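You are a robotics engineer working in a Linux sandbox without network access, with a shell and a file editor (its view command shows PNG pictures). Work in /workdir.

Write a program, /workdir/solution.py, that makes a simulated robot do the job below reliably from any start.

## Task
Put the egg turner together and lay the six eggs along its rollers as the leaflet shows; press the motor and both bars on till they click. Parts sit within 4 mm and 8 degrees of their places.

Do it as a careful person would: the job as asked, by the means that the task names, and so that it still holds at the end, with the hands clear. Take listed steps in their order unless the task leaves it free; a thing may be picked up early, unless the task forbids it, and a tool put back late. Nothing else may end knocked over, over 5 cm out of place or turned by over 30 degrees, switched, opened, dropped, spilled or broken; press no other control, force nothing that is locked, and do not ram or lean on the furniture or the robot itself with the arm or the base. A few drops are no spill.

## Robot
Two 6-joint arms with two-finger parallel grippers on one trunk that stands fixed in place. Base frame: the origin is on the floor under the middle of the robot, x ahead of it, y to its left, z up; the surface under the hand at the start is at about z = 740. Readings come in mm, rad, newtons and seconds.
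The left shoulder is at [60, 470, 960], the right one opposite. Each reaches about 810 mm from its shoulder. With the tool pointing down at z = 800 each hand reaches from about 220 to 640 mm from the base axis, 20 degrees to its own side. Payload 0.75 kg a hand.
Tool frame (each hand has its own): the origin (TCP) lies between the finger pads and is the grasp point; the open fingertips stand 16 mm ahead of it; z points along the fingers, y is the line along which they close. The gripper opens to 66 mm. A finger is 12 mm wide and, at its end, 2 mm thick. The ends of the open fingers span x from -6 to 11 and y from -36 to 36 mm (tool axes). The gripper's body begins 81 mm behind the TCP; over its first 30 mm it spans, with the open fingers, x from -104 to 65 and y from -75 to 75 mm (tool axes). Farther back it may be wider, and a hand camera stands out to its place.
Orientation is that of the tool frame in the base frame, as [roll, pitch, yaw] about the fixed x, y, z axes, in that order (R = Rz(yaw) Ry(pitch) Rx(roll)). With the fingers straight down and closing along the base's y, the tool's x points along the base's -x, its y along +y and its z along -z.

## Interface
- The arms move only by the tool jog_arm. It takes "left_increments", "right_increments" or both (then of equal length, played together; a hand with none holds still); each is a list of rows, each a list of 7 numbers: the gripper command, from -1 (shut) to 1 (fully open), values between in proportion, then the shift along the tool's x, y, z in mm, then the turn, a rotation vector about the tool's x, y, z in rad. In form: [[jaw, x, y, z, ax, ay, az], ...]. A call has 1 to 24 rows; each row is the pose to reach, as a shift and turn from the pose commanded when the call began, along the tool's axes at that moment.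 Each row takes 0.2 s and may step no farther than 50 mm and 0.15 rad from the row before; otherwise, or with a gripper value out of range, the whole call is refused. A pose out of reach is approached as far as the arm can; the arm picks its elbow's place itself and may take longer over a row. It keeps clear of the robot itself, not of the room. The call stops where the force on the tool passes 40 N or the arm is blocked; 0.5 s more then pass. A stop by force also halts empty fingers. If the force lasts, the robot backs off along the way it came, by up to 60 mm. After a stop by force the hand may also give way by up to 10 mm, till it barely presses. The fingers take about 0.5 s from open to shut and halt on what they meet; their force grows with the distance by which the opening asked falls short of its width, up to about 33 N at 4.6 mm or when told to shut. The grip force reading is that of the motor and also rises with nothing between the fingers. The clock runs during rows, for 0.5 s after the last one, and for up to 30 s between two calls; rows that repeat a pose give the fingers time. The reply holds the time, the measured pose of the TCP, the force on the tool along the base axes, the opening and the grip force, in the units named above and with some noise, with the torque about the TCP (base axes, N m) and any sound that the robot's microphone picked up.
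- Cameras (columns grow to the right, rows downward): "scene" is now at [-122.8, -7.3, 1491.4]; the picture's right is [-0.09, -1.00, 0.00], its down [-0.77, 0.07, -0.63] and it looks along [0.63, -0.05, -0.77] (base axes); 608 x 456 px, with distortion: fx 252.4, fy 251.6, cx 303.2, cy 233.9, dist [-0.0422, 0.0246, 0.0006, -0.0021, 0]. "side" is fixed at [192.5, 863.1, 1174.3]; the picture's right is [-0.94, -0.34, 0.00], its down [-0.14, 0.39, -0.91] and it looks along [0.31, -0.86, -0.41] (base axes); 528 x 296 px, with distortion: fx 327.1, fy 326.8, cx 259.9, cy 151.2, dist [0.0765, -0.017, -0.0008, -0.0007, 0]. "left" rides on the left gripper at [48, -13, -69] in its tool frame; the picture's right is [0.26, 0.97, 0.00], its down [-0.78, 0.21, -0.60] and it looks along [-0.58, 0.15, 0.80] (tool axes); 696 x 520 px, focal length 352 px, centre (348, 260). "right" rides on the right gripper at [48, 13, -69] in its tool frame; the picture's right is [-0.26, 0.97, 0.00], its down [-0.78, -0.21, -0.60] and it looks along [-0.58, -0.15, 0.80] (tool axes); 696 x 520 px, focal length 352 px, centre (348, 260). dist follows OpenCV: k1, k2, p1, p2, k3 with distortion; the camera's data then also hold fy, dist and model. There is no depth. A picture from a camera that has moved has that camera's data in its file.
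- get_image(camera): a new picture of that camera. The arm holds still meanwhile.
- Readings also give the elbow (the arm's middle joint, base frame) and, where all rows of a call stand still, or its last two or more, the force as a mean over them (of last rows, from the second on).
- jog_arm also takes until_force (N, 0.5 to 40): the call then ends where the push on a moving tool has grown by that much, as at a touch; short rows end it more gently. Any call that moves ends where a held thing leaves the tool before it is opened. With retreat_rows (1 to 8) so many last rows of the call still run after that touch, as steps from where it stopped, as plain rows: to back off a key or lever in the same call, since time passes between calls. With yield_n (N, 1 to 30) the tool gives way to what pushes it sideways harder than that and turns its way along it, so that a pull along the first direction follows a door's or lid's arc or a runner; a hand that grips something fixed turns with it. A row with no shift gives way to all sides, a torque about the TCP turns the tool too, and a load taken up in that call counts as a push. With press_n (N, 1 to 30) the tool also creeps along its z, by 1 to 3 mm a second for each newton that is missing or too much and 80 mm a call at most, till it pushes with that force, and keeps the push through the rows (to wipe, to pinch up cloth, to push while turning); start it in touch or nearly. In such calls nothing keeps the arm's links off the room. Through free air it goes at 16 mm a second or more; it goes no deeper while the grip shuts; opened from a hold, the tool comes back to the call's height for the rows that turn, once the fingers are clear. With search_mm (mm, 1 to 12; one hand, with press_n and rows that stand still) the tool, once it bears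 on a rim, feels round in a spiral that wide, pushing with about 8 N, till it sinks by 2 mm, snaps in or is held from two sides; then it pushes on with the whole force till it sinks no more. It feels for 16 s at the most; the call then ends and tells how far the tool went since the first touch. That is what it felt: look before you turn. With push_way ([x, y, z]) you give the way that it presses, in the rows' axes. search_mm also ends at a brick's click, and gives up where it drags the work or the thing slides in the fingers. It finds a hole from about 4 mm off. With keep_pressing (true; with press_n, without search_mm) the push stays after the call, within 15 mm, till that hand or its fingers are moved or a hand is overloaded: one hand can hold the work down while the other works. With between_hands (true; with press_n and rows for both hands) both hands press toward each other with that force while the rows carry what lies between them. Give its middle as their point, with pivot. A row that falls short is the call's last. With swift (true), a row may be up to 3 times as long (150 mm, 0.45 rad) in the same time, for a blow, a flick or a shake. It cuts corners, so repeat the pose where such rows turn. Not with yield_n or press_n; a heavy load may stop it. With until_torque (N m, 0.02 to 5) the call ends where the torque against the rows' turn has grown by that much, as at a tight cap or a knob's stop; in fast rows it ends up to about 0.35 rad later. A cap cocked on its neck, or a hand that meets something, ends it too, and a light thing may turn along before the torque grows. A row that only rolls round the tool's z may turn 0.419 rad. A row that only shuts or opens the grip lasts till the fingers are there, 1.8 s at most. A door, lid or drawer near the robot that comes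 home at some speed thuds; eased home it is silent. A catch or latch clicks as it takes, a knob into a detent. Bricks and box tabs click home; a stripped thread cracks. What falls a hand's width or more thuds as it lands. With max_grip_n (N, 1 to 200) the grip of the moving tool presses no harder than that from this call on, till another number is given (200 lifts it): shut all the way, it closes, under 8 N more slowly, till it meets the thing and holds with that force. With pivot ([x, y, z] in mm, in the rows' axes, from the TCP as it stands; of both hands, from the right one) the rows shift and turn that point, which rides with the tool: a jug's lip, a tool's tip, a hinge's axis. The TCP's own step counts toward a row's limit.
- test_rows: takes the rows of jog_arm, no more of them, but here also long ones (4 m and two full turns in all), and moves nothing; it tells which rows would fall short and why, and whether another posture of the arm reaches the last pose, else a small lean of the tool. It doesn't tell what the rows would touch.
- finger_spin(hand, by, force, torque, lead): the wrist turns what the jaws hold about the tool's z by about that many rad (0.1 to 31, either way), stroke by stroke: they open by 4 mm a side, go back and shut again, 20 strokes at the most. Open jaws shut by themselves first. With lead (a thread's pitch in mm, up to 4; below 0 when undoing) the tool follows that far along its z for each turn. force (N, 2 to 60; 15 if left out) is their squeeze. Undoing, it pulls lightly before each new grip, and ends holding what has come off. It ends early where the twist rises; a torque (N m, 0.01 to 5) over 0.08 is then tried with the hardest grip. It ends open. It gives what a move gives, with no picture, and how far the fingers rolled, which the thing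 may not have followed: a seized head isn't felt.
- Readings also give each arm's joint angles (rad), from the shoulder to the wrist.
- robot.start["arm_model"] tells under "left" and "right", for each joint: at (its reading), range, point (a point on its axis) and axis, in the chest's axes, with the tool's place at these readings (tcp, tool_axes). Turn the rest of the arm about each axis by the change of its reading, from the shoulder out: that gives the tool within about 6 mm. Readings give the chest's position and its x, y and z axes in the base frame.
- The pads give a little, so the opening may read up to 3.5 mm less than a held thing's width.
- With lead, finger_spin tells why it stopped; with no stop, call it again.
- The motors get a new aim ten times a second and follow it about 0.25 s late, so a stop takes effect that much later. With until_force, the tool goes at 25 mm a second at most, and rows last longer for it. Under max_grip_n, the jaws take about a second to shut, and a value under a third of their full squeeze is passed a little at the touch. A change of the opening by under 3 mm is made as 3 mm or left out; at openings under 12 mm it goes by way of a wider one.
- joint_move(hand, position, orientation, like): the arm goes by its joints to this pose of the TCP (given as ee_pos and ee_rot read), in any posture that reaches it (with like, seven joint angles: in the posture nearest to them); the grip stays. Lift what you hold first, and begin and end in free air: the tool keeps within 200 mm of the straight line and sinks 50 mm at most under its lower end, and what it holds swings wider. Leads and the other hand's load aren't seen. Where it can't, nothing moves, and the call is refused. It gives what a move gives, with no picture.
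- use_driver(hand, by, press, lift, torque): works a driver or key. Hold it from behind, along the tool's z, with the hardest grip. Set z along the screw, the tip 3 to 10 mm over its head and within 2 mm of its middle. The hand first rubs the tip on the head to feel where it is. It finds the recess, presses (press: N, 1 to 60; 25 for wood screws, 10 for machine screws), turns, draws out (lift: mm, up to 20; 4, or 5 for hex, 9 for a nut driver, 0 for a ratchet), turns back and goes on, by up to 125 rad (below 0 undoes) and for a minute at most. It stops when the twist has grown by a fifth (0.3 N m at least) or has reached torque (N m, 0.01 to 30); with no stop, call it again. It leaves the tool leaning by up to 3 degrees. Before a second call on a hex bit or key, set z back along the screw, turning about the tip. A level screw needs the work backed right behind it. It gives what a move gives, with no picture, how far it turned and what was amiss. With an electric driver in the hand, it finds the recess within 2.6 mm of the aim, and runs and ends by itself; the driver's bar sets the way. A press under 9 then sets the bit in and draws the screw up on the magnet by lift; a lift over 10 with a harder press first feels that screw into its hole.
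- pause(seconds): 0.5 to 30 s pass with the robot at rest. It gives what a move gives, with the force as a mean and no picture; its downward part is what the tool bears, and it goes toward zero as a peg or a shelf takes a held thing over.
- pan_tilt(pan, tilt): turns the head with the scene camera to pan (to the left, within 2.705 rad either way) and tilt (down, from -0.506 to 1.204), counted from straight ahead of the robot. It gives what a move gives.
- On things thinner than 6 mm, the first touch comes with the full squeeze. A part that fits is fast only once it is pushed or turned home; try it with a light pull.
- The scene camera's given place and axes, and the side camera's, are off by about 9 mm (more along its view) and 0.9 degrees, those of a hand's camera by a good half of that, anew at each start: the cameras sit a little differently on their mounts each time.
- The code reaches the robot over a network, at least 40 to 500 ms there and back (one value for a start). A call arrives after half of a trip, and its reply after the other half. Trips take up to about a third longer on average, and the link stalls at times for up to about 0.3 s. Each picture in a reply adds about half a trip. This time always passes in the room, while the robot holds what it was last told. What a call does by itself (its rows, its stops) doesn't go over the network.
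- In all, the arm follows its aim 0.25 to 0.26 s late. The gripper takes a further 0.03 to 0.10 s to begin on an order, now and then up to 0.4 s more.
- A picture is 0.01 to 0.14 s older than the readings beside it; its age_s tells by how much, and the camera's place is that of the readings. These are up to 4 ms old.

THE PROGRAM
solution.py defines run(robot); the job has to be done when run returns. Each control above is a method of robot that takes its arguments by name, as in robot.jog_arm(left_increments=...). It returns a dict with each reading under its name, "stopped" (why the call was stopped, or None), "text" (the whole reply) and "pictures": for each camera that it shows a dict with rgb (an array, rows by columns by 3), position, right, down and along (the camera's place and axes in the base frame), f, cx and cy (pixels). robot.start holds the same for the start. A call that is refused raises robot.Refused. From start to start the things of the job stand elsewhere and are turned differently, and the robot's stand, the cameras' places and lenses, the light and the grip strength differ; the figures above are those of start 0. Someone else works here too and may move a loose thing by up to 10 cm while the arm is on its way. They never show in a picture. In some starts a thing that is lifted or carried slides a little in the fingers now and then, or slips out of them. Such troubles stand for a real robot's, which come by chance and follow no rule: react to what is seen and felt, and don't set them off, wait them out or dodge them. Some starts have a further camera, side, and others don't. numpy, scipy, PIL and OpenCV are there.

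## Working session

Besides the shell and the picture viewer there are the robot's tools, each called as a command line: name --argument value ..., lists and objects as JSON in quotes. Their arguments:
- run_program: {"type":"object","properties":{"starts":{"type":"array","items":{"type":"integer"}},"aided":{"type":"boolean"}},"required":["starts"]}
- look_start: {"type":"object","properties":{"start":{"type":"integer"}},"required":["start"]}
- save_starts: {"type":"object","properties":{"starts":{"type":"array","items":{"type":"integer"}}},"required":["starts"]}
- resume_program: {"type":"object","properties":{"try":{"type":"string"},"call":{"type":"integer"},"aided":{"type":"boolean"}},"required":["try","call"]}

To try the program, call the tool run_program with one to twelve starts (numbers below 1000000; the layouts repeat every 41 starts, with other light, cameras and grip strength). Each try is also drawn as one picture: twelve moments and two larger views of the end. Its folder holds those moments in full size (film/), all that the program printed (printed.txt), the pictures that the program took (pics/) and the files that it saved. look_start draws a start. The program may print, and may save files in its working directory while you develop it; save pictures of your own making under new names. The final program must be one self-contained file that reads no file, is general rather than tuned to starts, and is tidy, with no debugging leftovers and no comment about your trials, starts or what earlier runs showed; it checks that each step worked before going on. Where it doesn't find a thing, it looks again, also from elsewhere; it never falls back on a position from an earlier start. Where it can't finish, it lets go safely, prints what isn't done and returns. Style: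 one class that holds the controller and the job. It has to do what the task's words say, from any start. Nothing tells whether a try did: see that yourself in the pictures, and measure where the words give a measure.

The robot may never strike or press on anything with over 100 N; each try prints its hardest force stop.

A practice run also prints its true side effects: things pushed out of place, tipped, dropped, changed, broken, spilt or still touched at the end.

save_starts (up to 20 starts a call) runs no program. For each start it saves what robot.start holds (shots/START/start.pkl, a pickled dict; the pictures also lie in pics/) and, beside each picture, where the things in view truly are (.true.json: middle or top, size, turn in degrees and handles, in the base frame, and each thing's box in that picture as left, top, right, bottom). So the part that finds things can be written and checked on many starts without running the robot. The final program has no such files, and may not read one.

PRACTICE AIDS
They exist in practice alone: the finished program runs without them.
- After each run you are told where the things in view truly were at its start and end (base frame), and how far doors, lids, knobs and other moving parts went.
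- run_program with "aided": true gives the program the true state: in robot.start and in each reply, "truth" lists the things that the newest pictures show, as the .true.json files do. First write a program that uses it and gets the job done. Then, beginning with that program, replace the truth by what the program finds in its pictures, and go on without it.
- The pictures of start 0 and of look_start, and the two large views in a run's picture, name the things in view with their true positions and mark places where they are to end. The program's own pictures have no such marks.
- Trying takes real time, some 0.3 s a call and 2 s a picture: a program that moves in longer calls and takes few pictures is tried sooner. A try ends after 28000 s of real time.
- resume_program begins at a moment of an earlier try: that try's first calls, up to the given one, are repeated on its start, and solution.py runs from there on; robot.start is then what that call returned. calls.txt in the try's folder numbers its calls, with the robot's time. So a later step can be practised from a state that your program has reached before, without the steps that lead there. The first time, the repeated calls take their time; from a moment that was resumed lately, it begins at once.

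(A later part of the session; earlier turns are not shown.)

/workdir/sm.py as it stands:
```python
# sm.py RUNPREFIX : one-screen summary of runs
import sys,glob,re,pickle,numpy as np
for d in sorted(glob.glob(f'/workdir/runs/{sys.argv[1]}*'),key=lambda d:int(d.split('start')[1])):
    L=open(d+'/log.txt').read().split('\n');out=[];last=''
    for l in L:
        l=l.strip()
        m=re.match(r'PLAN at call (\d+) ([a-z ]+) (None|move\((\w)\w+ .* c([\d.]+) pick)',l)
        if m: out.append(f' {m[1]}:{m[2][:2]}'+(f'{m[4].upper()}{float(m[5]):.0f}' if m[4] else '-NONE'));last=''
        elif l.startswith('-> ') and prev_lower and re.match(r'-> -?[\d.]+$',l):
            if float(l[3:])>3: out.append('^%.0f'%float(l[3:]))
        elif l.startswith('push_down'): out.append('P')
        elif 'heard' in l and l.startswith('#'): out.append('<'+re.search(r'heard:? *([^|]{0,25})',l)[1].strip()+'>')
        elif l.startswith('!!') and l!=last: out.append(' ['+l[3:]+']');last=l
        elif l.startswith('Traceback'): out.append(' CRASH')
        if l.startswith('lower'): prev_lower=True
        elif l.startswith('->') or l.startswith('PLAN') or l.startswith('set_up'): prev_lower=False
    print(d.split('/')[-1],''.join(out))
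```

```bash
cd /workdir; rm -rf runs/051*/pics; python sm.py 051 | cut -c1-600; L=runs/051_start908/log.txt; n=$(grep -n "PLAN.*wide bar" $L | head -1 | cut -d: -f1); sed -n "$n,\$p" $L | grep -v "^ *#\|miss\|glide\|travel\|set_jaws\|-> True\|look V.*\(left\|right\)xx\|FOUND egg\|see_frame\|-> \[V" | awk '!/look V/ || !s; /overview/{s=1} /find_parts/{s=0}' | head -64 | cut -c1-180
```

```text
051_start759  72:idL2 101:idL1 133:idR4 175:roL2 210:roL1 [the roller slipped out of the fingers] [STEP Lost the roller slipped out of the fingers] 273:roL1 305:roL0 332:roL0 368:moR0P<snap> 426:wiL2P<snap> 487:naL4P<snap> 550:thR10 579:thL1 628:egR4 658:egR2 693:egR1 723:egR0 754:egR0 785:egR1
051_start801  71:idR5^8^8 [the idler gear cannot be set down as it is held] [STEP Trouble the idler gear cannot be set down as it is held] 123:idR1 151:idL5 180:idL8 212:idR0 255:roR2 284:roL3 312:roL1 338:roL1 379:moR1P<snap> 431:wiR7 463:wiR0P<snap> 520:naL4P<snap> 585:thR1 626:egR0 654:egR0 688:egR0 720:egR0 749:egR0 779:egR0
051_start859  71:idR2 96:idL2 131:idL8 159:idR0 200:roR2 227:roL3 259:roL1 288:roL1 324:moR0P<snap> 385:wiR8^8^11P<snap> 454:naL1P<snap> 516:thR1 557:egR0 588:egR0 619:egR0 654:egR0 687:egR0 717:egR1
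051_start866  72:idL5 103:idL2 129:idL3 164:roL2 193:roL1 221:roL1^15 254:roL0 289:moR2P<snap> 351:wiR3P^4<snap> 408:naL0<snap> 451:thR11 479:thL3 518:egR8 549:egR3 582:egR3 613:egR1 645:egR1 676:egR3
051_start908  70:idR3 99:idL8 132:idR1 162:idL33 [the idler gear did not stay where it was put] [STEP Lost the idler gear did not stay where it was put] 252:idR3 295:roR3 322:roR9 348:roL4 377:roL2 407:roL1 443:moR0P<snap> 496:wiR1 [the wide bar slipped out of the fingers] [STEP Lost the wide bar slipped out of the fingers] 645:wiR2 [the wide bar is not where it was] [STEP Lost the wide bar is not where it was] 789:wiR2 [the wide bar is not where it was] [STEP Lost the wide bar is not where it was] 930:wiR1 [the wide bar is not where it was] [STEP Lost the wide bar is not where it was] 1071:wi
051_start953  73:idL4 103:idR4 144:idL8 174:idR0 214:roR2 245:roL2 275:roL1 302:roL1 339:moR0P<snap> 393:wiR0P<snap> 450:naL3^7P<snap> 521:thR1 562:egR0 600:egR0 634:egR0 667:egR0 697:egR0 731:egR1
051_start996  74:idL4^5 115:idL2 141:idL2 180:roL2 210:roL1 238:roL1 267:roL0 305:moR1P<snap> 362:wiL3^9P^4<snap> 425:naL0P<snap> 481:thR11 511:thL3 548:egR9 582:egL3 614:egR4 646:egR3 678:egR1 705:egR3 735:egR1
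051_start1042  74:idR4 101:idL2 133:idL4 170:roL2 199:roL1 230:roL1 260:roL0 294:moR2P<snap> 351:wiL3P^4<snap> 407:naL0P<snap> 460:thR11 487:thL1 529:egR9 559:egR4 593:egR2 624:egR1 656:egR1 685:egR2
PLAN at call 496 wide bar move(right wide bar[ 316.3 -186.6  740.9] [ 529.2 -100.8  784.3] g29 c0.9 pick0.1 o42 place0.5 l0.5) seat0 0.2s
pick move(right wide bar[ 316.3 -186.6  740.9] [ 529.2 -100.8  784.3] g29 c0.9 pick0.1 o42 place0.5 l0.5) seat0 (t=1202)
  look V107 right GIVEN [-0.  -0.2 -0.1]
    refit F96 frame V107 s0.79 n586 [ 0.8  0.8 -0. ] [ 0.  -0.   0.1]
  recognise wide bar[ 316.3 -186.6  740.9] V107 (t=1209)
    refit F97 wide bar V107 s1.00 n387 [ 0.2 -0.4  1.1] [-0.  -0.1 -0.1]
    see_part wide bar[ 316.3 -186.6  740.9] [V107] 6 
      refit F98 wide bar V107 s1.00 n387 [ 0.2 -0.4  1.1] [-0.  -0.1 -0.1]
    SEEN True wide bar[ 316.6 -187.   740.2] x [1.0, 0.03, -0.0] seat None TRUE [313, -187, 747] yaw 91 tilt 0
  look V108 right GIVEN [-0.1 -0.1  0.2]
  see_part wide bar[ 316.6 -187.   740.2] [V108] 4 (t=1219)
    refit F99 wide bar V108 s0.96 n53 [ 0.1 -0.4  0.4] [0.  0.  0.1]
  SEEN True wide bar[ 316.9 -187.4  740. ] x [1.0, 0.03, 0.0] seat None TRUE [313, -187, 747] yaw 91 tilt 0
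  look V109 right GIVEN [-0.1  0.1 -0.1]
  see_part wide bar[ 316.9 -187.4  740. ] [V109] 2 (t=1225)
    refit F100 wide bar V109 s1.00 n163 [-0.7  0.4  0.9] [ 0.1  0.  -0.1]
  SEEN True wide bar[ 316.4 -187.4  740.2] x [1.0, 0.03, 0.0] seat None TRUE [313, -187, 747] yaw 91 tilt 0
  line_up right <[ 315.6 -161.2  772.1] t9> [[ 3.5  0.  16. ]] 1.00 (t=1227)
  lower right <[ 315.6 -161.2  760.7] t9> (t=1230)
    -> -0.46
  look V110 right GIVEN [-0.4  0.   0. ]
  see_held right V110 (t=1233)
    refit F101 wide bar V110 s0.99 n139 [0.2 0.5 0.6] [-0.   0.   0.2]
place right <[ 529.2 -100.8  784.3] t179> 0 (t=1236)
    !! the wide bar slipped out of the fingers
  !! the wide bar slipped out of the fingers
!! STEP Lost the wide bar slipped out of the fingers 
survey (t=1240)
  inspect (t=1240)
    take_command right 
    look V111 left GIVEN [0.2 0.4 0.2]
    look V112 right GIVEN [-0.2 -0.3 -0.1]
    see_part idler gear[527.6 -89.1 768. ] [V111] 3 
      refit F102 idler gear V111 s0.82 n55 [0.3 0.3 0.5] [-0.4 -5.6  0.2]
      see_idler_seat idler gear[527.1 -89.2 768. ] <[527.6 -89.1 768. ] t179> V111 
    SEEN True idler gear[529.4 -86.6 768. ] x [1.0, 0.0, 0.0] seat 1 TRUE [524, -87, 768] yaw -90 tilt 11
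    see_part idler gear[529.4 -30.7 768. ] [V111] 3 
      refit F103 idler gear V111 s0.65 n51 [-0.6 -0.1  0.4] [-0.  -3.  -2.8]
      see_idler_seat idler gear[529. -31. 768.] <[529.4 -30.7 768. ] t179> V111 
    SEEN True idler gear[529. -31. 768.] x [1.0, 0.0, 0.0] seat 2 TRUE [526, -31, 768] yaw 90 tilt 79
    see_part roller[ 452.7 -115.5  768.2] [V111] 3 
      refit F104 roller V111 s0.89 n472 [-0.3  0.3  0.3] [-0.  -0.2  0.2]
    SEEN True roller[ 452.4 -115.5  768.2] x [1.0, -0.0, 0.0] seat 1 TRUE [449, -115, 768] yaw -90 tilt 37
    see_part roller[453.8 -59.2 768.4] [V111] 3 
      refit F105 roller V111 s0.89 n411 [-0.2  0.2  0.3] [-0.  -0.1  0. ]
    SEEN True roller[453.6 -59.3 768.3] x [1.0, 0.0, 0.0] seat 2 TRUE [450, -59, 768] yaw -90 tilt 14
    see_part roller[ 453.3 -171.4  768.1] [V111] 3 
      refit F106 roller V111 s0.91 n417 [-0.2  0.5  0.2] [-0.  -0.4  0.4]
    SEEN True roller[ 453.1 -171.2  768.1] x [1.0, -0.0, 0.0] seat 0 TRUE [450, -170, 768] yaw -90 tilt 11
    see_part roller[454.8  -2.3 768. ] [V111] 3 
      refit F107 roller V111 s0.79 n52 [-0.6  0.1  0. ] [-0.  -1.2  0.5]
    SEEN True roller[454.6  -2.  768. ] x [1.0, -0.01, 0.0] seat 3 TRUE [451, -3, 768] yaw -90 tilt 18
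    see_part idler gear[ 527.6 -141.6  768. ] [V111] 3 
      refit F108 idler gear V111 s0.77 n44 [-0.3  0.2  0. ] [0.  2.1 2.4]
      see_idler_seat idler gear[ 527.5 -141.4  768. ] <[ 527.6 -141.6  768. ] t179> V111 
    SEEN True idler gear[ 527.5 -141.4  768. ] x [1.0, 0.02, -0.0] seat 0 TRUE [525, -142, 768] yaw -90 tilt 34
  overview (t=1283)
  find_parts [V113,V114,V115,V116,V117,V118,V119,V120,V121,V122,V123,V124,V125,V126,V127,V128] (t=1363)
    overview -50 320 
    overview 110 320 
  FOUND narrow bar[303.  138.3 741.1] x [-1.0, 0.08, -0.01] 
  FOUND thermometer[ 644.6 -487.6  765.3] x [-0.12, -0.01, 0.99] TRUE [638, -488, 758] yaw -140 tilt 0
  FOUND wide bar[ 323.1 -176.8  746.5] x [0.98, 0.04, -0.18] TRUE [332, -176, 755] yaw 92 tilt 90
PLAN at call 645 wide bar move(right wide bar[ 323.1 -176.8  746.5] [ 529.4 -100.6  784.3] g65 c2.1 pick0.4 o45 place0.4 l0.5) seat0 0.2s
```

```bash
cd /workdir && cat src/g_ground.py | sed -n 95,300p
```

```text
    foot = np.abs(np.abs(places[..., 1]) - SHOULDER["left"][1]) < 70  # each arm's foot stands out from the deck
    tops = np.maximum(under(ground, places, margin) + air, (places[..., 0] < deck[0] + 10 * foot) * (deck[1] + 55 * foot))
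    return (tops - places[..., 2]).max(1)


# ---------------------------------------------------------------- finding things

SURE, LIKELY = 0.36, 0.12  # how well colour and edges together must bear out a find


def thing_of(own, at):
    return Record(kind=own, at=at, drawn=None, seat=None, pressed=False, tried=np.zeros(len(own.grasps)))


def best_views(views, own, at, most=3):
    """The views that show the most of a thing, and the most steeply."""
    points = apply(at, own.model.corners[::max(1, len(own.model.corners) // 60)])

    def worth(view):
        ahead = apply(inverse(view.camera), points)
        free = (sample(view.blocked, pixels(ahead)) == 0) & (ahead[:, 2] > 10)
        return free.mean() ** 2 * unit(view.camera[:3, 3] - at[:3, 3])[2] ** 3

    ranked = sorted(((worth(view), k) for k, view in enumerate(views)), reverse=True)
    return [views[k] for value, k in ranked if value > 0.25 * ranked[0][0] and views[k].arm is views[ranked[0][1]].arm][:most]


def near(things, own, at):
    """The shapes and poses of the things that may hide parts of this one."""
    size = np.linalg.norm(own.model.corners, axis=1).max()
    return [(other.kind.model, other.at) for other in things
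            if distance(other.kind.model.solids, apply(inverse(other.at), at[None, :3, 3]), size + 30)[0] < size + 25]


def merit(own, result):
    """A fit's score, less what it loses for sinking into the table or for showing too little."""
    sunk = TABLE - 6 - apply(result.at, own.model.corners)[:, 2].min()
    return result.score * min(1, result.count / 20) - max(sunk, 0) / 25


def identify(own, guesses, views, others):
    """Fit a part from each of several guessed poses, and keep the best."""
    loose = (8, 8, 5, 0.02, 0.04, 0.3)
    scale = min(350 / np.linalg.norm(views[0].camera[:3, 3] - guesses[0][:3, 3]), 2.5)
    results = []
    for guess in guesses:
        axes = along(guess[:3, 0] * [1, 1, 0] + 1e-6 * X)
        rough = fit(own.model, guess, views[:1], loose, (int(9 * scale), int(4 * scale)), others, own.colour, axes)
        for start, reaches in ((rough.at, (4, 3)), (guess, (int(6 * scale), 4, 3))):
            results.append((fit(own.model, start, views[:1], loose, reaches, others, axes=axes, prior=guess), guess, axes))
    results.sort(key=lambda entry: -merit(own, entry[0]))
    loose = (10, 10, 7, 0.03, 0.06, 0.4)
    finer = []
    for result, guess, axes in results[:5]:
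        finer.append(fit(own.model, result.at, views, loose, (6, 3, 3), others, axes=axes, prior=guess))
        finer[-1].score = (merit(own, finer[-1]) + merit(own, result)) / 2
    return max(finer, key=lambda result: result.score)


def refit(own, at, views, others, slack, turns, axes=np.eye(3)):
    """Fit a thing that lies within about slack mm, and turns rad about the axes, of a pose."""
    away = np.linalg.norm(views[-1].camera[:3, 3] - apply(at, own.middle))
    reach = int(np.clip(1.5 * np.max(slack) * FOCAL / away, 6, 30))
    loose = (*np.broadcast_to(slack, 3), *turns)
    rough = fit(own.model, at, views[-1:], loose, (reach, reach // 2), others, own.colour, axes)
    tries = ((at, (reach, reach // 2 + 1, 4, 3)), (at, (5, 3, 3)), (rough.at, (6, 3, 3)))
    return max((fit(own.model, start, views, loose, reaches, others, axes=axes, prior=at) for start, reaches in tries),
               key=lambda result: result.score)


def refit_part(own, at, views, others, slack):
    level = along(at[:3, 0] * [1, 1, 0] + 1e-6 * X)
    standing = abs(at[2, 0]) > 0.95
    return refit(own, at, views, others, slack, (own.lean if standing else 0.01, own.lean, 0.15), level)


def settled(own, at):
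    """The pose with the tilt of the most alike of the ways in which a part rests."""
    rest = min(own.rests, key=lambda rest: abs(np.arcsin(rest[2, 0]) - np.arcsin(np.clip(at[2, 0], -1, 1))))
    return pose(at[:3, 3], along(at[:3, 0] * [1, 1, 0] + 1e-6 * X) @ rest[:3, :3])


def true_axis(own, at, views, others):
    """One picture does not tell how an egg is pitched, but each gives a plane that holds its axis."""
    planes = 0.003 * (np.eye(3) - np.outer(at[:3, 0], at[:3, 0]))
    for view in views:
        seen = refit(own, at, [view], others, 4, (0.01, 0.2, 0.2), upturned(own, at)[:3, :3])
        if seen.score > 0.7 and seen.count > 25:
            normal = unit(np.cross(seen.at[:3, 3] - view.camera[:3, 3], seen.at[:3, 0]))
            planes = planes + np.outer(normal, normal)
    axis = np.linalg.eigh(planes)[1][:, 0]
    return pose(at[:3, 3], along(axis * np.sign(axis @ at[:3, 0])))


def pointed(at, views, others):
    """Of an egg's pose and that pose turned end for end, the one that its outlines follow closely."""
    def sharpness(guess):
        results = [fit(EGG.model, guess, [view], (4, 4, 4, 0.001, 0.01, 0.01), (8, 4, 3, 3), others,
                       axes=upturned(EGG, guess)[:3, :3]) for view in views]
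        return sum(result.sharp * result.count for result in results)

    return upturned(EGG, max((at, at @ HALF_TURN), key=sharpness))


def by_teeth(at, view):
    """Where a gear shows its face, its teeth tell its pose better than a smooth outline does."""
    if abs(unit(view.camera[:3, 3] - at[:3, 3]) @ at[:3, 0]) < 0.45:
        return at
    best = max((fit(TOOTHED_GEAR, at @ pose(axes=spin(X * turn)), [view], (3, 3, 3, 0.15, 0.15, 0.15), (6, 4, 3, 3))
                for turn in np.radians([-6.75, -2.25, 2.25, 6.75])), key=lambda result: result.sharp)
    return best.at if best.score > 0.7 else at


def fills(own, at, view, alike):
    """Whether a part's colour shows within its outline at a pose, and nowhere just outside it but on parts alike."""
    seen = inverse(view.camera) @ at
    scale, inside = FOCAL / max(seen[2, 3], 40), silhouette(own.model, seen)
    coloured = (colour_map(view, own.colour) > 0.5) & (view.blocked == 0)
    for other in alike:
        coloured &= silhouette(own.model, inverse(view.camera) @ other, int(3 * scale)) == 0
    away = cv2.distanceTransform(1 - inside, cv2.DIST_L2, 3) / scale
    return ((coloured & (inside > 0)).sum() > 0.1 * inside.sum()
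            and (coloured & (away > 1) & (away < 10)).sum() < 13 * scale ** 2)


def ends_of(own, at):
    half, top = own.model.corners[:, 1:].max(0)
    return apply(at, np.array([(0, half, top), (0, -half, top)]))


def shows_ends(own, at, view):
    """Whether a picture tells where a bar lies along its length: by both its ends, or by one that is seen steeply."""
    ends = ends_of(own, at)
    ahead = apply(inverse(view.camera), ends)
    shown = (sample(view.blocked, pixels(ahead)) == 0) & (ahead[:, 2] > 10)
    return shown.all() or (shown & (unit(view.camera[:3, 3] - ends)[:, 2] > 0.85)).any()


def slid_along(own, at, view):
    """How far a bar lies from a pose along its length, where its colour plainly ends elsewhere."""
    half_width, half, top = own.model.corners.max(0)
    places, shifts = np.arange(-half - 30, half + 30, 0.5), np.arange(-25, 25.1, 0.5)
    lines = np.array([[(x * half_width, y, z) for y in places] for x in (-0.7, 0.7) for z in (0, top)])
    ahead = apply(inverse(view.camera) @ at, lines)
    spots = pixels(ahead)
    shown = ((sample(view.blocked, spots) == 0) & (ahead[..., 2] > 10)).all(0)
    coloured = sample(colour_map(view, own.colour), spots).reshape(2, 2, -1).min(1).max(0)
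    votes = (2 * coloured - 1) * shown * np.linalg.norm(np.gradient(spots[1], axis=0), axis=1)
    gains = (np.abs(places - shifts[:, None]) < half) @ votes - 9 * (shifts != 0) - 0.2 * np.abs(shifts)
    return shifts[gains.argmax()] if gains.max() > 0 else 0


def lying(own):
    """All the ways in which a part may lie, with its middle over the origin."""
    yaws = np.radians(np.arange(0, 360, own.yaw_step))
    poses = [pose(axes=spin(Z * yaw)) @ rest for rest in own.rests
             for yaw in (yaws[:1] if own.round and abs(rest[2, 0]) > 0.99 else
                         yaws[yaws < np.pi] if own.flip is not None and abs(rest[2, 0]) < 0.01 else yaws)]
    return [shifted(at, apply(at, own.middle) * [-1, -1, 0] + Z * TABLE) for at in poses]


def search(own, wanted, views, things, allowed, least=SURE):
    """Find up to wanted parts of a kind: by their outline in the mosaic of their colour, then by their edges."""
    poses = lying(own)
    heights = [apply(at, own.middle)[2] for at in poses]
    mosaics = {height: mosaic(views, own.colour, height + 3) for height in set(np.round(heights))}
    half = int(np.linalg.norm(own.model.corners, axis=1).max() / CELL) + 8
    taken = sum((footprint(thing.kind.model, thing.at) for thing in things if thing.kind.seats), np.zeros(allowed.shape)) > 0
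    scores = []
    for at, height in zip(poses, np.round(heights)):
        inside = footprint(own.model, at, (2 * half + 1,) * 2, -half * CELL)
        ring = cv2.dilate(inside, disc(5)) - cv2.dilate(inside, disc(1))
        score = cv2.filter2D(mosaics[height] * ~taken, -1, inside / inside.sum() - ring / ring.sum())
        scores.append(np.clip(score * 250, 0, 255).astype(np.uint8))
    scores = np.array(scores)
    peaks, found = scores.max(0) * allowed, {}
    for _ in range(wanted + 9):
        row, column = np.unravel_index(peaks.argmax(), peaks.shape)
        if sum(worth > SURE for worth in found.values()) == wanted or peaks[row, column] < 250 * least:
            break
        low = np.maximum([row - 5, column - 5], 0)
        window = scores[:, low[0]:row + 6, low[1]:column + 6]
        tops = window.max((1, 2))
        guesses = [shifted(poses[k], [*CELLS[tuple(low + np.unravel_index(window[k].argmax(), window[k].shape))], 0])
                   for k in np.argsort(-tops.astype(int))[:8 if half > 40 else 28] if tops[k] > 0.6 * tops.max()]
        seeing = best_views(views, own, guesses[0])
        result = identify(own, guesses, seeing, near([*things, *found], own, guesses[0])) if seeing else None
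        at = guesses[0]
        if result and result.score ** 2 * peaks[row, column] > 250 * least:
            ray = seeing[0].camera[:3, 3] - result.at[:3, 3]
            sunk = max(TABLE - apply(result.at, own.body.corners)[:, 2].min(), 0) if own.seats else 0
            at = upturned(own, shifted(result.at, ray * sunk / ray[2]))
            found[thing_of(own, at)] = result.score ** 2 * peaks[row, column] / 250
        peaks[cv2.dilate(footprint(own.model, at), disc(7)) > 0] = 0
    return sorted(found, key=found.get, reverse=True)[:wanted]
```

```bash
cd /workdir && grep -c "" /dev/null; grep -H "STEP.*slipped" runs/03[3-9]_*/log.txt runs/0[45]*/log.txt | sed 's/log.txt:!! STEP Lost the//; s/slipped.*//; s/runs.//' | tr '\n' ';'; echo; ls -d runs/03[3-9]_* runs/0[45]* | wc -l; sed -n '/^def build_motor/,/^def build_thermometer/p' src/d_models.py; L=runs/051_start908/log.txt; grep -n -B12 "!! the wide bar slipped" $L | head -16 | cut -c1-250; n=$(grep -n "PLAN at call 645" $L | cut -d: -f1); sed -n "$n,+30p" $L | grep -v "^ *#\|miss\|glide\|travel\|set_jaws" | cut -c1-170
```

```text
0
033_start39/ thermometer ;033_start4/ roller ;033_start4/ motor ;035_start6/ roller ;036_start18/ roller ;036_start18/ roller ;036_start18/ roller ;037_start26/ roller ;037_start26/ thermometer ;038_start34/ idler gear ;040_start32/ motor ;040_start52/ roller ;041_start207/ roller ;041_start469/ roller ;051_start759/ roller ;051_start908/ wide bar ;
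85
def build_motor():
    body = convex([(x * (17 - cut), y * (22 - cut), z)
                   for x, y in product((-1, 1), repeat=2) for cut, z in ((0, 0), (0, 40), (2, 42))])
    label = [(-9.1, -15.1, 42), (9.1, -15.1, 42), (9.1, 15.1, 42), (-9.1, 15.1, 42)]
    shaft = pose((0, 0, 20))
    return shape(body, rod(-39.4, -28.7, 14.8, at=shaft), rod(-28.7, -17, 2.9, at=shaft, smooth=True),
                 marks=[stroke(label[k - 1], label[k], 14) for k in range(4)])


def build_bar(half_width, pegs):
    holes = (pegs[1][1] - pegs[0][1]) / 2
    half_length = holes + (10 if half_width > 10 else 8)
    return shape(box((-half_width, half_width), (-half_length, half_length), (0, 14.6)),
                 marks=[circle(upright(0, side * holes), 14.6, 4.1) for side in (-1, 1)])


def build_thermometer():
1769-  set_jaws right 0 200 (t=1232)
1770-    #511 jog_arm r 1 F [-1.  -2.7  4.8] w 29.0 33.3  
1771-  look V110 right GIVEN [-0.4  0.   0. ]
1772-  see_held right V110 (t=1233)
1773-    refit F101 wide bar V110 s0.99 n139 [0.2 0.5 0.6] [-0.   0.   0.2]
1774-  glide right <[ 315.5 -161.8  787.1] t10> (t=1233)
1775-    #513 jog_arm r 9 F [ 0.4 -0.8 -3.8] w 29.0 32.9  
1776-    miss [-0.8 -0.5 -2.4] [-6.1  3.1 -3.8]
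1777-  -> True
1778-place right <[ 529.2 -100.8  784.3] t179> 0 (t=1236)
1779-  glide right <[ 314.7 -162.3  865. ] t10> (t=1236)
1780-    #514 jog_arm r 11 F [-0.9  0.3 -0.1] w 0.0 25.6 stopped in row 8 (right hand): the held thing left the tool; the commanded pose is now the measured one 
1781:    !! the wide bar slipped out of the fingers
1782:  !! the wide bar slipped out of the fingers
PLAN at call 645 wide bar move(right wide bar[ 323.1 -176.8  746.5] [ 529.4 -100.6  784.3] g65 c2.1 pick0.4 o45 place0.4 l0.5) seat0 0.2s
pick move(right wide bar[ 323.1 -176.8  746.5] [ 529.4 -100.6  784.3] g65 c2.1 pick0.4 o45 place0.4 l0.5) seat0 (t=1530)
  look V160 right GIVEN [ 0.1 -0.3  0.1]
  see_frame V160 (t=1549)
    -> True
  recognise wide bar[ 323.1 -176.8  746.5] V160 (t=1549)
    refit F109 wide bar V160 s0.49 n387 [ 2.9 -0.3  9.6] [-0.2 -0.3 -0.1]
    see_part wide bar[ 328.4 -177.   753.6] [V160] 6 
      refit F110 wide bar V160 s0.70 n387 [-0.1  0.   0.4] [ 0.   0.4 -0. ]
      -> True
    SEEN True wide bar[ 328.3 -177.   754.1] x [-1.0, -0.04, -0.01] seat None TRUE [332, -176, 755] yaw 92 tilt 90
    -> True
  look V161 right GIVEN [-0.  -0.   0.4]
  see_part wide bar[ 328.3 -177.   754.1] [V161] 4 (t=1559)
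    refit F111 wide bar V161 s0.41 n51 [ 0.1  0.2 -1.9] [ 0.1 -0.  -0.3]
    -> False
  SEEN False wide bar[ 328.3 -177.   754.1] x [-1.0, -0.04, -0.01] seat None TRUE [332, -176, 755] yaw 92 tilt 90
```

```bash
cd /workdir && python rv.py 051_start908 V107 V160 V161 V162; for r in 033_start4 040_start32; do grep -h "FOUND motor" runs/$r/log.txt; done; grep -h -B3 "left the tool" runs/03[3-9]_*/log.txt runs/0[45]*/log.txt | grep -v "^--" | awk '/glide|travel/{g=$0} /left the tool/{match($0,/jog_arm . [0-9]+/);a=substr($0,RSTART,RLENGTH);match($0,/row [0-9]+/);print g, a, substr($0,RSTART,RLENGTH)}' | awk '{$1=$1};1'
```

```text
  FOUND motor[ 400.4 -279.3  741.8] x [-1.0, 0.08, -0.02] TRUE [410, -279, 762] yaw 86 tilt 2
  FOUND motor[ 399.8 -278.7  741.4] x [-1.0, 0.07, -0.01] TRUE [410, -279, 762] yaw 86 tilt 2
  FOUND motor[ 400.1 -278.8  741.3] x [-1.0, 0.08, -0.02] TRUE [410, -279, 762] yaw 86 tilt 2
  FOUND motor[ 397.9 -276.4  741.2] x [-0.98, 0.19, -0.01] TRUE [408, -279, 762] yaw 79 tilt 2
  FOUND motor[ 288.  -302.   740.7] x [-0.5, 0.86, 0.02] TRUE [294, -312, 761] yaw 31 tilt 0
  FOUND motor[ 289.6 -302.2  742.1] x [-0.5, 0.87, 0.02] TRUE [294, -312, 761] yaw 31 tilt 0
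  FOUND motor[ 286.5 -302.4  740.7] x [-0.51, 0.86, 0.02] TRUE [292, -313, 761] yaw 31 tilt 0
travel right <[506.2 -29.3 865. ] t20> (t=1084) jog_arm r 24 row 10
glide left <[400.4 151. 865. ] t14> (t=848) jog_arm l 9 row 7
glide right <[ 405.6 -279.4 827.2] t8> (t=1201) jog_arm r 11 row 8
glide right <[404.9 98.3 816.6] t26> (t=695) jog_arm r 10 row 8
glide right <[405.8 97.6 816.5] t26> (t=677) jog_arm r 10 row 10
glide right <[405.7 115.9 826.3] t33> (t=858) jog_arm r 10 row 7
glide left <[405.6 242.9 815. ] t14> (t=1165) jog_arm l 10 row 9
glide right <[459.7 -61.9 817. ] t7> (t=611) jog_arm r 10 row 10
glide right <[ 452.2 -539.3 821.8] t30> (t=1550) jog_arm r 11 row 10
travel right <[ 527.2 -106. 851.1] t15> (t=353) jog_arm r 12 row 10
glide right <[ 288.9 -302.5 827.2] t10> (t=1123) jog_arm r 11 row 7
glide left <[426. 250. 865.] t0> (t=670) jog_arm l 9 row 6
glide left <[459.8 250.9 818. ] t0> (t=731) jog_arm l 10 row 7
glide left <[405.4 195. 817. ] t14> (t=814) jog_arm l 10 row 9
glide left <[373.2 252. 817.1] t0> (t=564) jog_arm l 10 row 10
glide right <[ 314.7 -162.3 865. ] t10> (t=1236) jog_arm r 11 row 8
```

View /workdir/v/a.png

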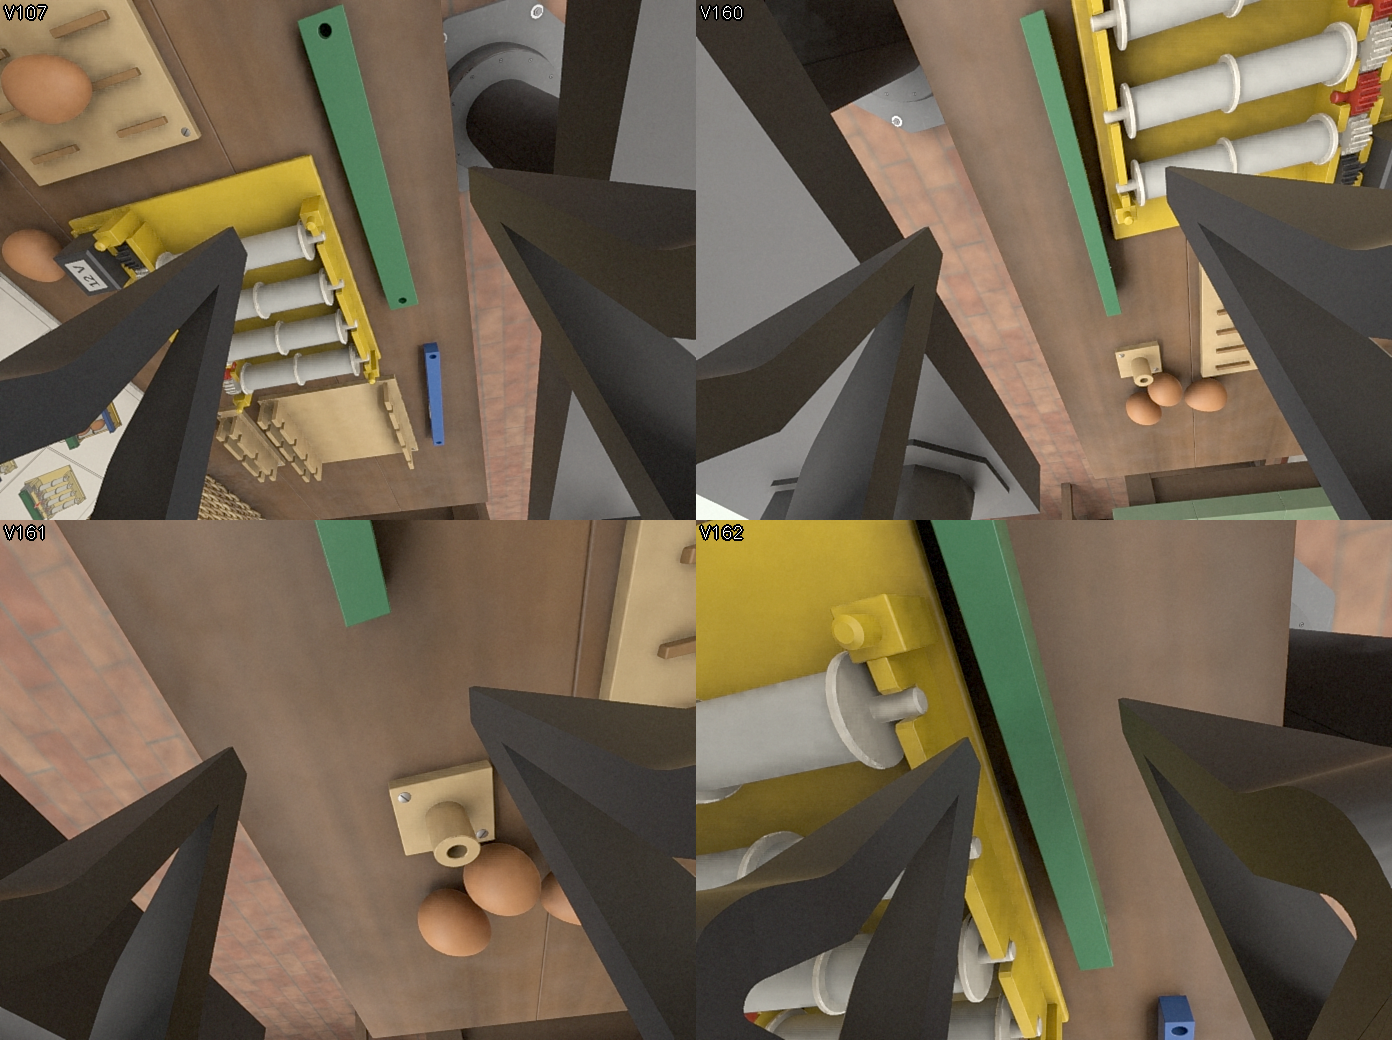

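```bash
cd /workdir && sed -n 1,97p src/g_ground.py; grep -n "rests\|lying(\|settled(" src/*.py | grep -v "^src/f_kinds"
```

```text
# ---------------------------------------------------------------- the table seen from above

CORNER, EXTENT = np.array([120.0, -950.0]), (800, 1900)
CELL = 2.0
CELLS = np.mgrid[:EXTENT[0]:CELL, :EXTENT[1]:CELL].transpose(1, 2, 0) + CORNER
DECK = np.array([177.5, 838.0])  # the front edge and top of the robot's own deck, as the arms keep clear of it


def footprint(model, at, size=CELLS.shape[:2], corner=CORNER):
    mask = np.zeros(size, np.uint8)
    for hull in model.hulls:
        polygon = cv2.convexHull(((apply(at, hull)[:, :2] - corner) / CELL)[:, ::-1].astype(np.float32))
        cv2.fillConvexPoly(mask, np.round(polygon * 8).astype(np.int32), 1, shift=3)
    return mask


def disc(radius):
    return cv2.getStructuringElement(cv2.MORPH_ELLIPSE if radius < 12 else cv2.MORPH_RECT, (2 * radius + 1,) * 2)


def mosaic(views, colour, height):
    """How much each place on a level plane shows a colour, in the views that look down on it most steeply."""
    places = np.dstack([CELLS, np.full(CELLS.shape[:2], height)]).astype(np.float32)
    total, weights = 0, 0.004
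    for view in views:
        ahead = apply(inverse(view.camera).astype(np.float32), places)
        spots = pixels(ahead)
        steep = (view.camera[2, 3] - height) / np.linalg.norm(ahead, axis=2)
        weight = (sample(view.blocked, spots) == 0) * steep ** 8
        total, weights = total + weight * sample(colour_map(view, colour), spots), weights + weight
    return (total / weights).astype(np.float32)


def tall_things(views, beyond):
    """The height of what stands at the back of the table: the leaning leaflet and the basket."""
    heights = np.zeros(CELLS.shape[:2], np.float32)
    for colour, blur, slope, top, bulge in (("white", 1, 1.9, 330, 0), ("wood", 3, 100, 135, 2)):
        mask = ((cv2.GaussianBlur(mosaic(views, colour, TABLE), (0, 0), blur) > 0.5 / blur ** 0.7)
                & (CELLS[..., 0] > beyond)).astype(np.uint8)
        closed = cv2.morphologyEx(mask, cv2.MORPH_CLOSE, disc(2))
        outlines = cv2.findContours(closed, cv2.RETR_EXTERNAL, cv2.CHAIN_APPROX_SIMPLE)[0]
        solid = cv2.morphologyEx(cv2.drawContours(mask * 0, outlines, -1, 1, -1), cv2.MORPH_OPEN, disc(12))
        for outer in cv2.findContours(solid, cv2.RETR_EXTERNAL, cv2.CHAIN_APPROX_SIMPLE)[0]:
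            if cv2.contourArea(outer) > 2500:
                body = cv2.dilate(cv2.fillConvexPoly(mask * 0, cv2.convexHull(outer), 1), disc(bulge))
                heights = np.maximum(heights, np.minimum(body.cumsum(0) * CELL * slope, top) * body.any(0))
    return heights.astype(np.float32)


def top_of(model, at):
    """The upper side of a shape on a millimetre grid: (slices, heights) for each of its pieces."""
    back = inverse(at)
    for hull, faces in zip(model.hulls, model.solids.faces):
        corners = apply(at, hull)[:, :2] - CORNER
        low, high = np.maximum(corners.min(0).astype(int), 0), np.minimum(corners.max(0).astype(int) + 2, EXTENT)
        if (high > low).all():
            faces = faces[faces[:, 3] > -999] @ back
            places = np.mgrid[low[0]:high[0], low[1]:high[1]].transpose(1, 2, 0) + CORNER
            rises = np.where(np.abs(faces[:, 2]) < 1e-4, 1e-4, faces[:, 2])
            levels = -(places @ faces[:, :2].T + faces[:, 3] - 0.05) / rises
            top, bottom = levels[..., rises > 0].min(2), levels[..., rises < 0].max(2)
            yield np.s_[low[0]:high[0], low[1]:high[1]], np.where(top >= bottom, top, 0)


def ground_of(tall, things, *without):
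    """The height of everything on the table; what is above it can be reached straight down."""
    heights = np.full(EXTENT, TABLE, np.float32)
    for thing in (thing for thing in things if thing not in without):
        if thing.drawn is None or thing.drawn[0] is not thing.at:
            thing.drawn = thing.at, list(top_of(thing.kind.model, thing.at))
        for cells, top in thing.drawn[1]:
            heights[cells] = np.maximum(heights[cells], top)
    return Record(tall=tall, heights=heights, grown={})


def under(ground, places, margin):
    """The highest ground within a margin of each place, or within three times that for tall things, which overhang."""
    if margin not in ground.grown:
        tall = cv2.dilate(ground.tall, disc(round(3 * margin / CELL))) + np.float32(TABLE)
        ground.grown[margin] = np.maximum(cv2.dilate(ground.heights, disc(margin)),
                                          cv2.resize(tall, EXTENT[::-1], interpolation=cv2.INTER_NEAREST))
    cells = np.clip((places[..., :2] - CORNER + 0.5).astype(int), 0, np.array(EXTENT) - 1)
    return ground.grown[margin][cells[..., 0], cells[..., 1]]


def spread_out(poses, points):
    return points @ poses[:, :3, :3].transpose(0, 2, 1) + poses[:, None, :3, 3]


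def lift(ground, poses, points, margin, air=0.0, deck=(0, 0)):
    """How far each pose must rise for its points to pass by air over all within margin of them, and over the deck."""
    places = spread_out(poses, points)
    foot = np.abs(np.abs(places[..., 1]) - SHOULDER["left"][1]) < 70  # each arm's foot stands out from the deck
    tops = np.maximum(under(ground, places, margin) + air, (places[..., 0] < deck[0] + 10 * foot) * (deck[1] + 55 * foot))
    return (tops - places[..., 2]).max(1)
src/g_ground.py:171:def settled(own, at):
src/g_ground.py:172:    """The pose with the tilt of the most alike of the ways in which a part rests."""
src/g_ground.py:173:    rest = min(own.rests, key=lambda rest: abs(np.arcsin(rest[2, 0]) - np.arcsin(np.clip(at[2, 0], -1, 1))))
src/g_ground.py:247:def lying(own):
src/g_ground.py:250:    poses = [pose(axes=spin(Z * yaw)) @ rest for rest in own.rests
src/g_ground.py:258:    poses = lying(own)
src/h_plan.py:77:    lies = np.argmin([abs(rest[2, 0] - settled(own, thing.at)[2, 0]) for rest in own.rests])
src/h_plan.py:78:    for rest, rolls in ((own.rests[k], k >= own.stable) for k in {*range(own.stable), lies}):
src/n_job.py:67:        tilts = [at] if own is EGG else [settled(own, at), at]
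src/n_job.py:83:        if len(lying(own)) < 30:
src/n_job.py:84:            poses = np.array([shifted(at, middle * [1, 1, 0]) for at in lying(own)])
```

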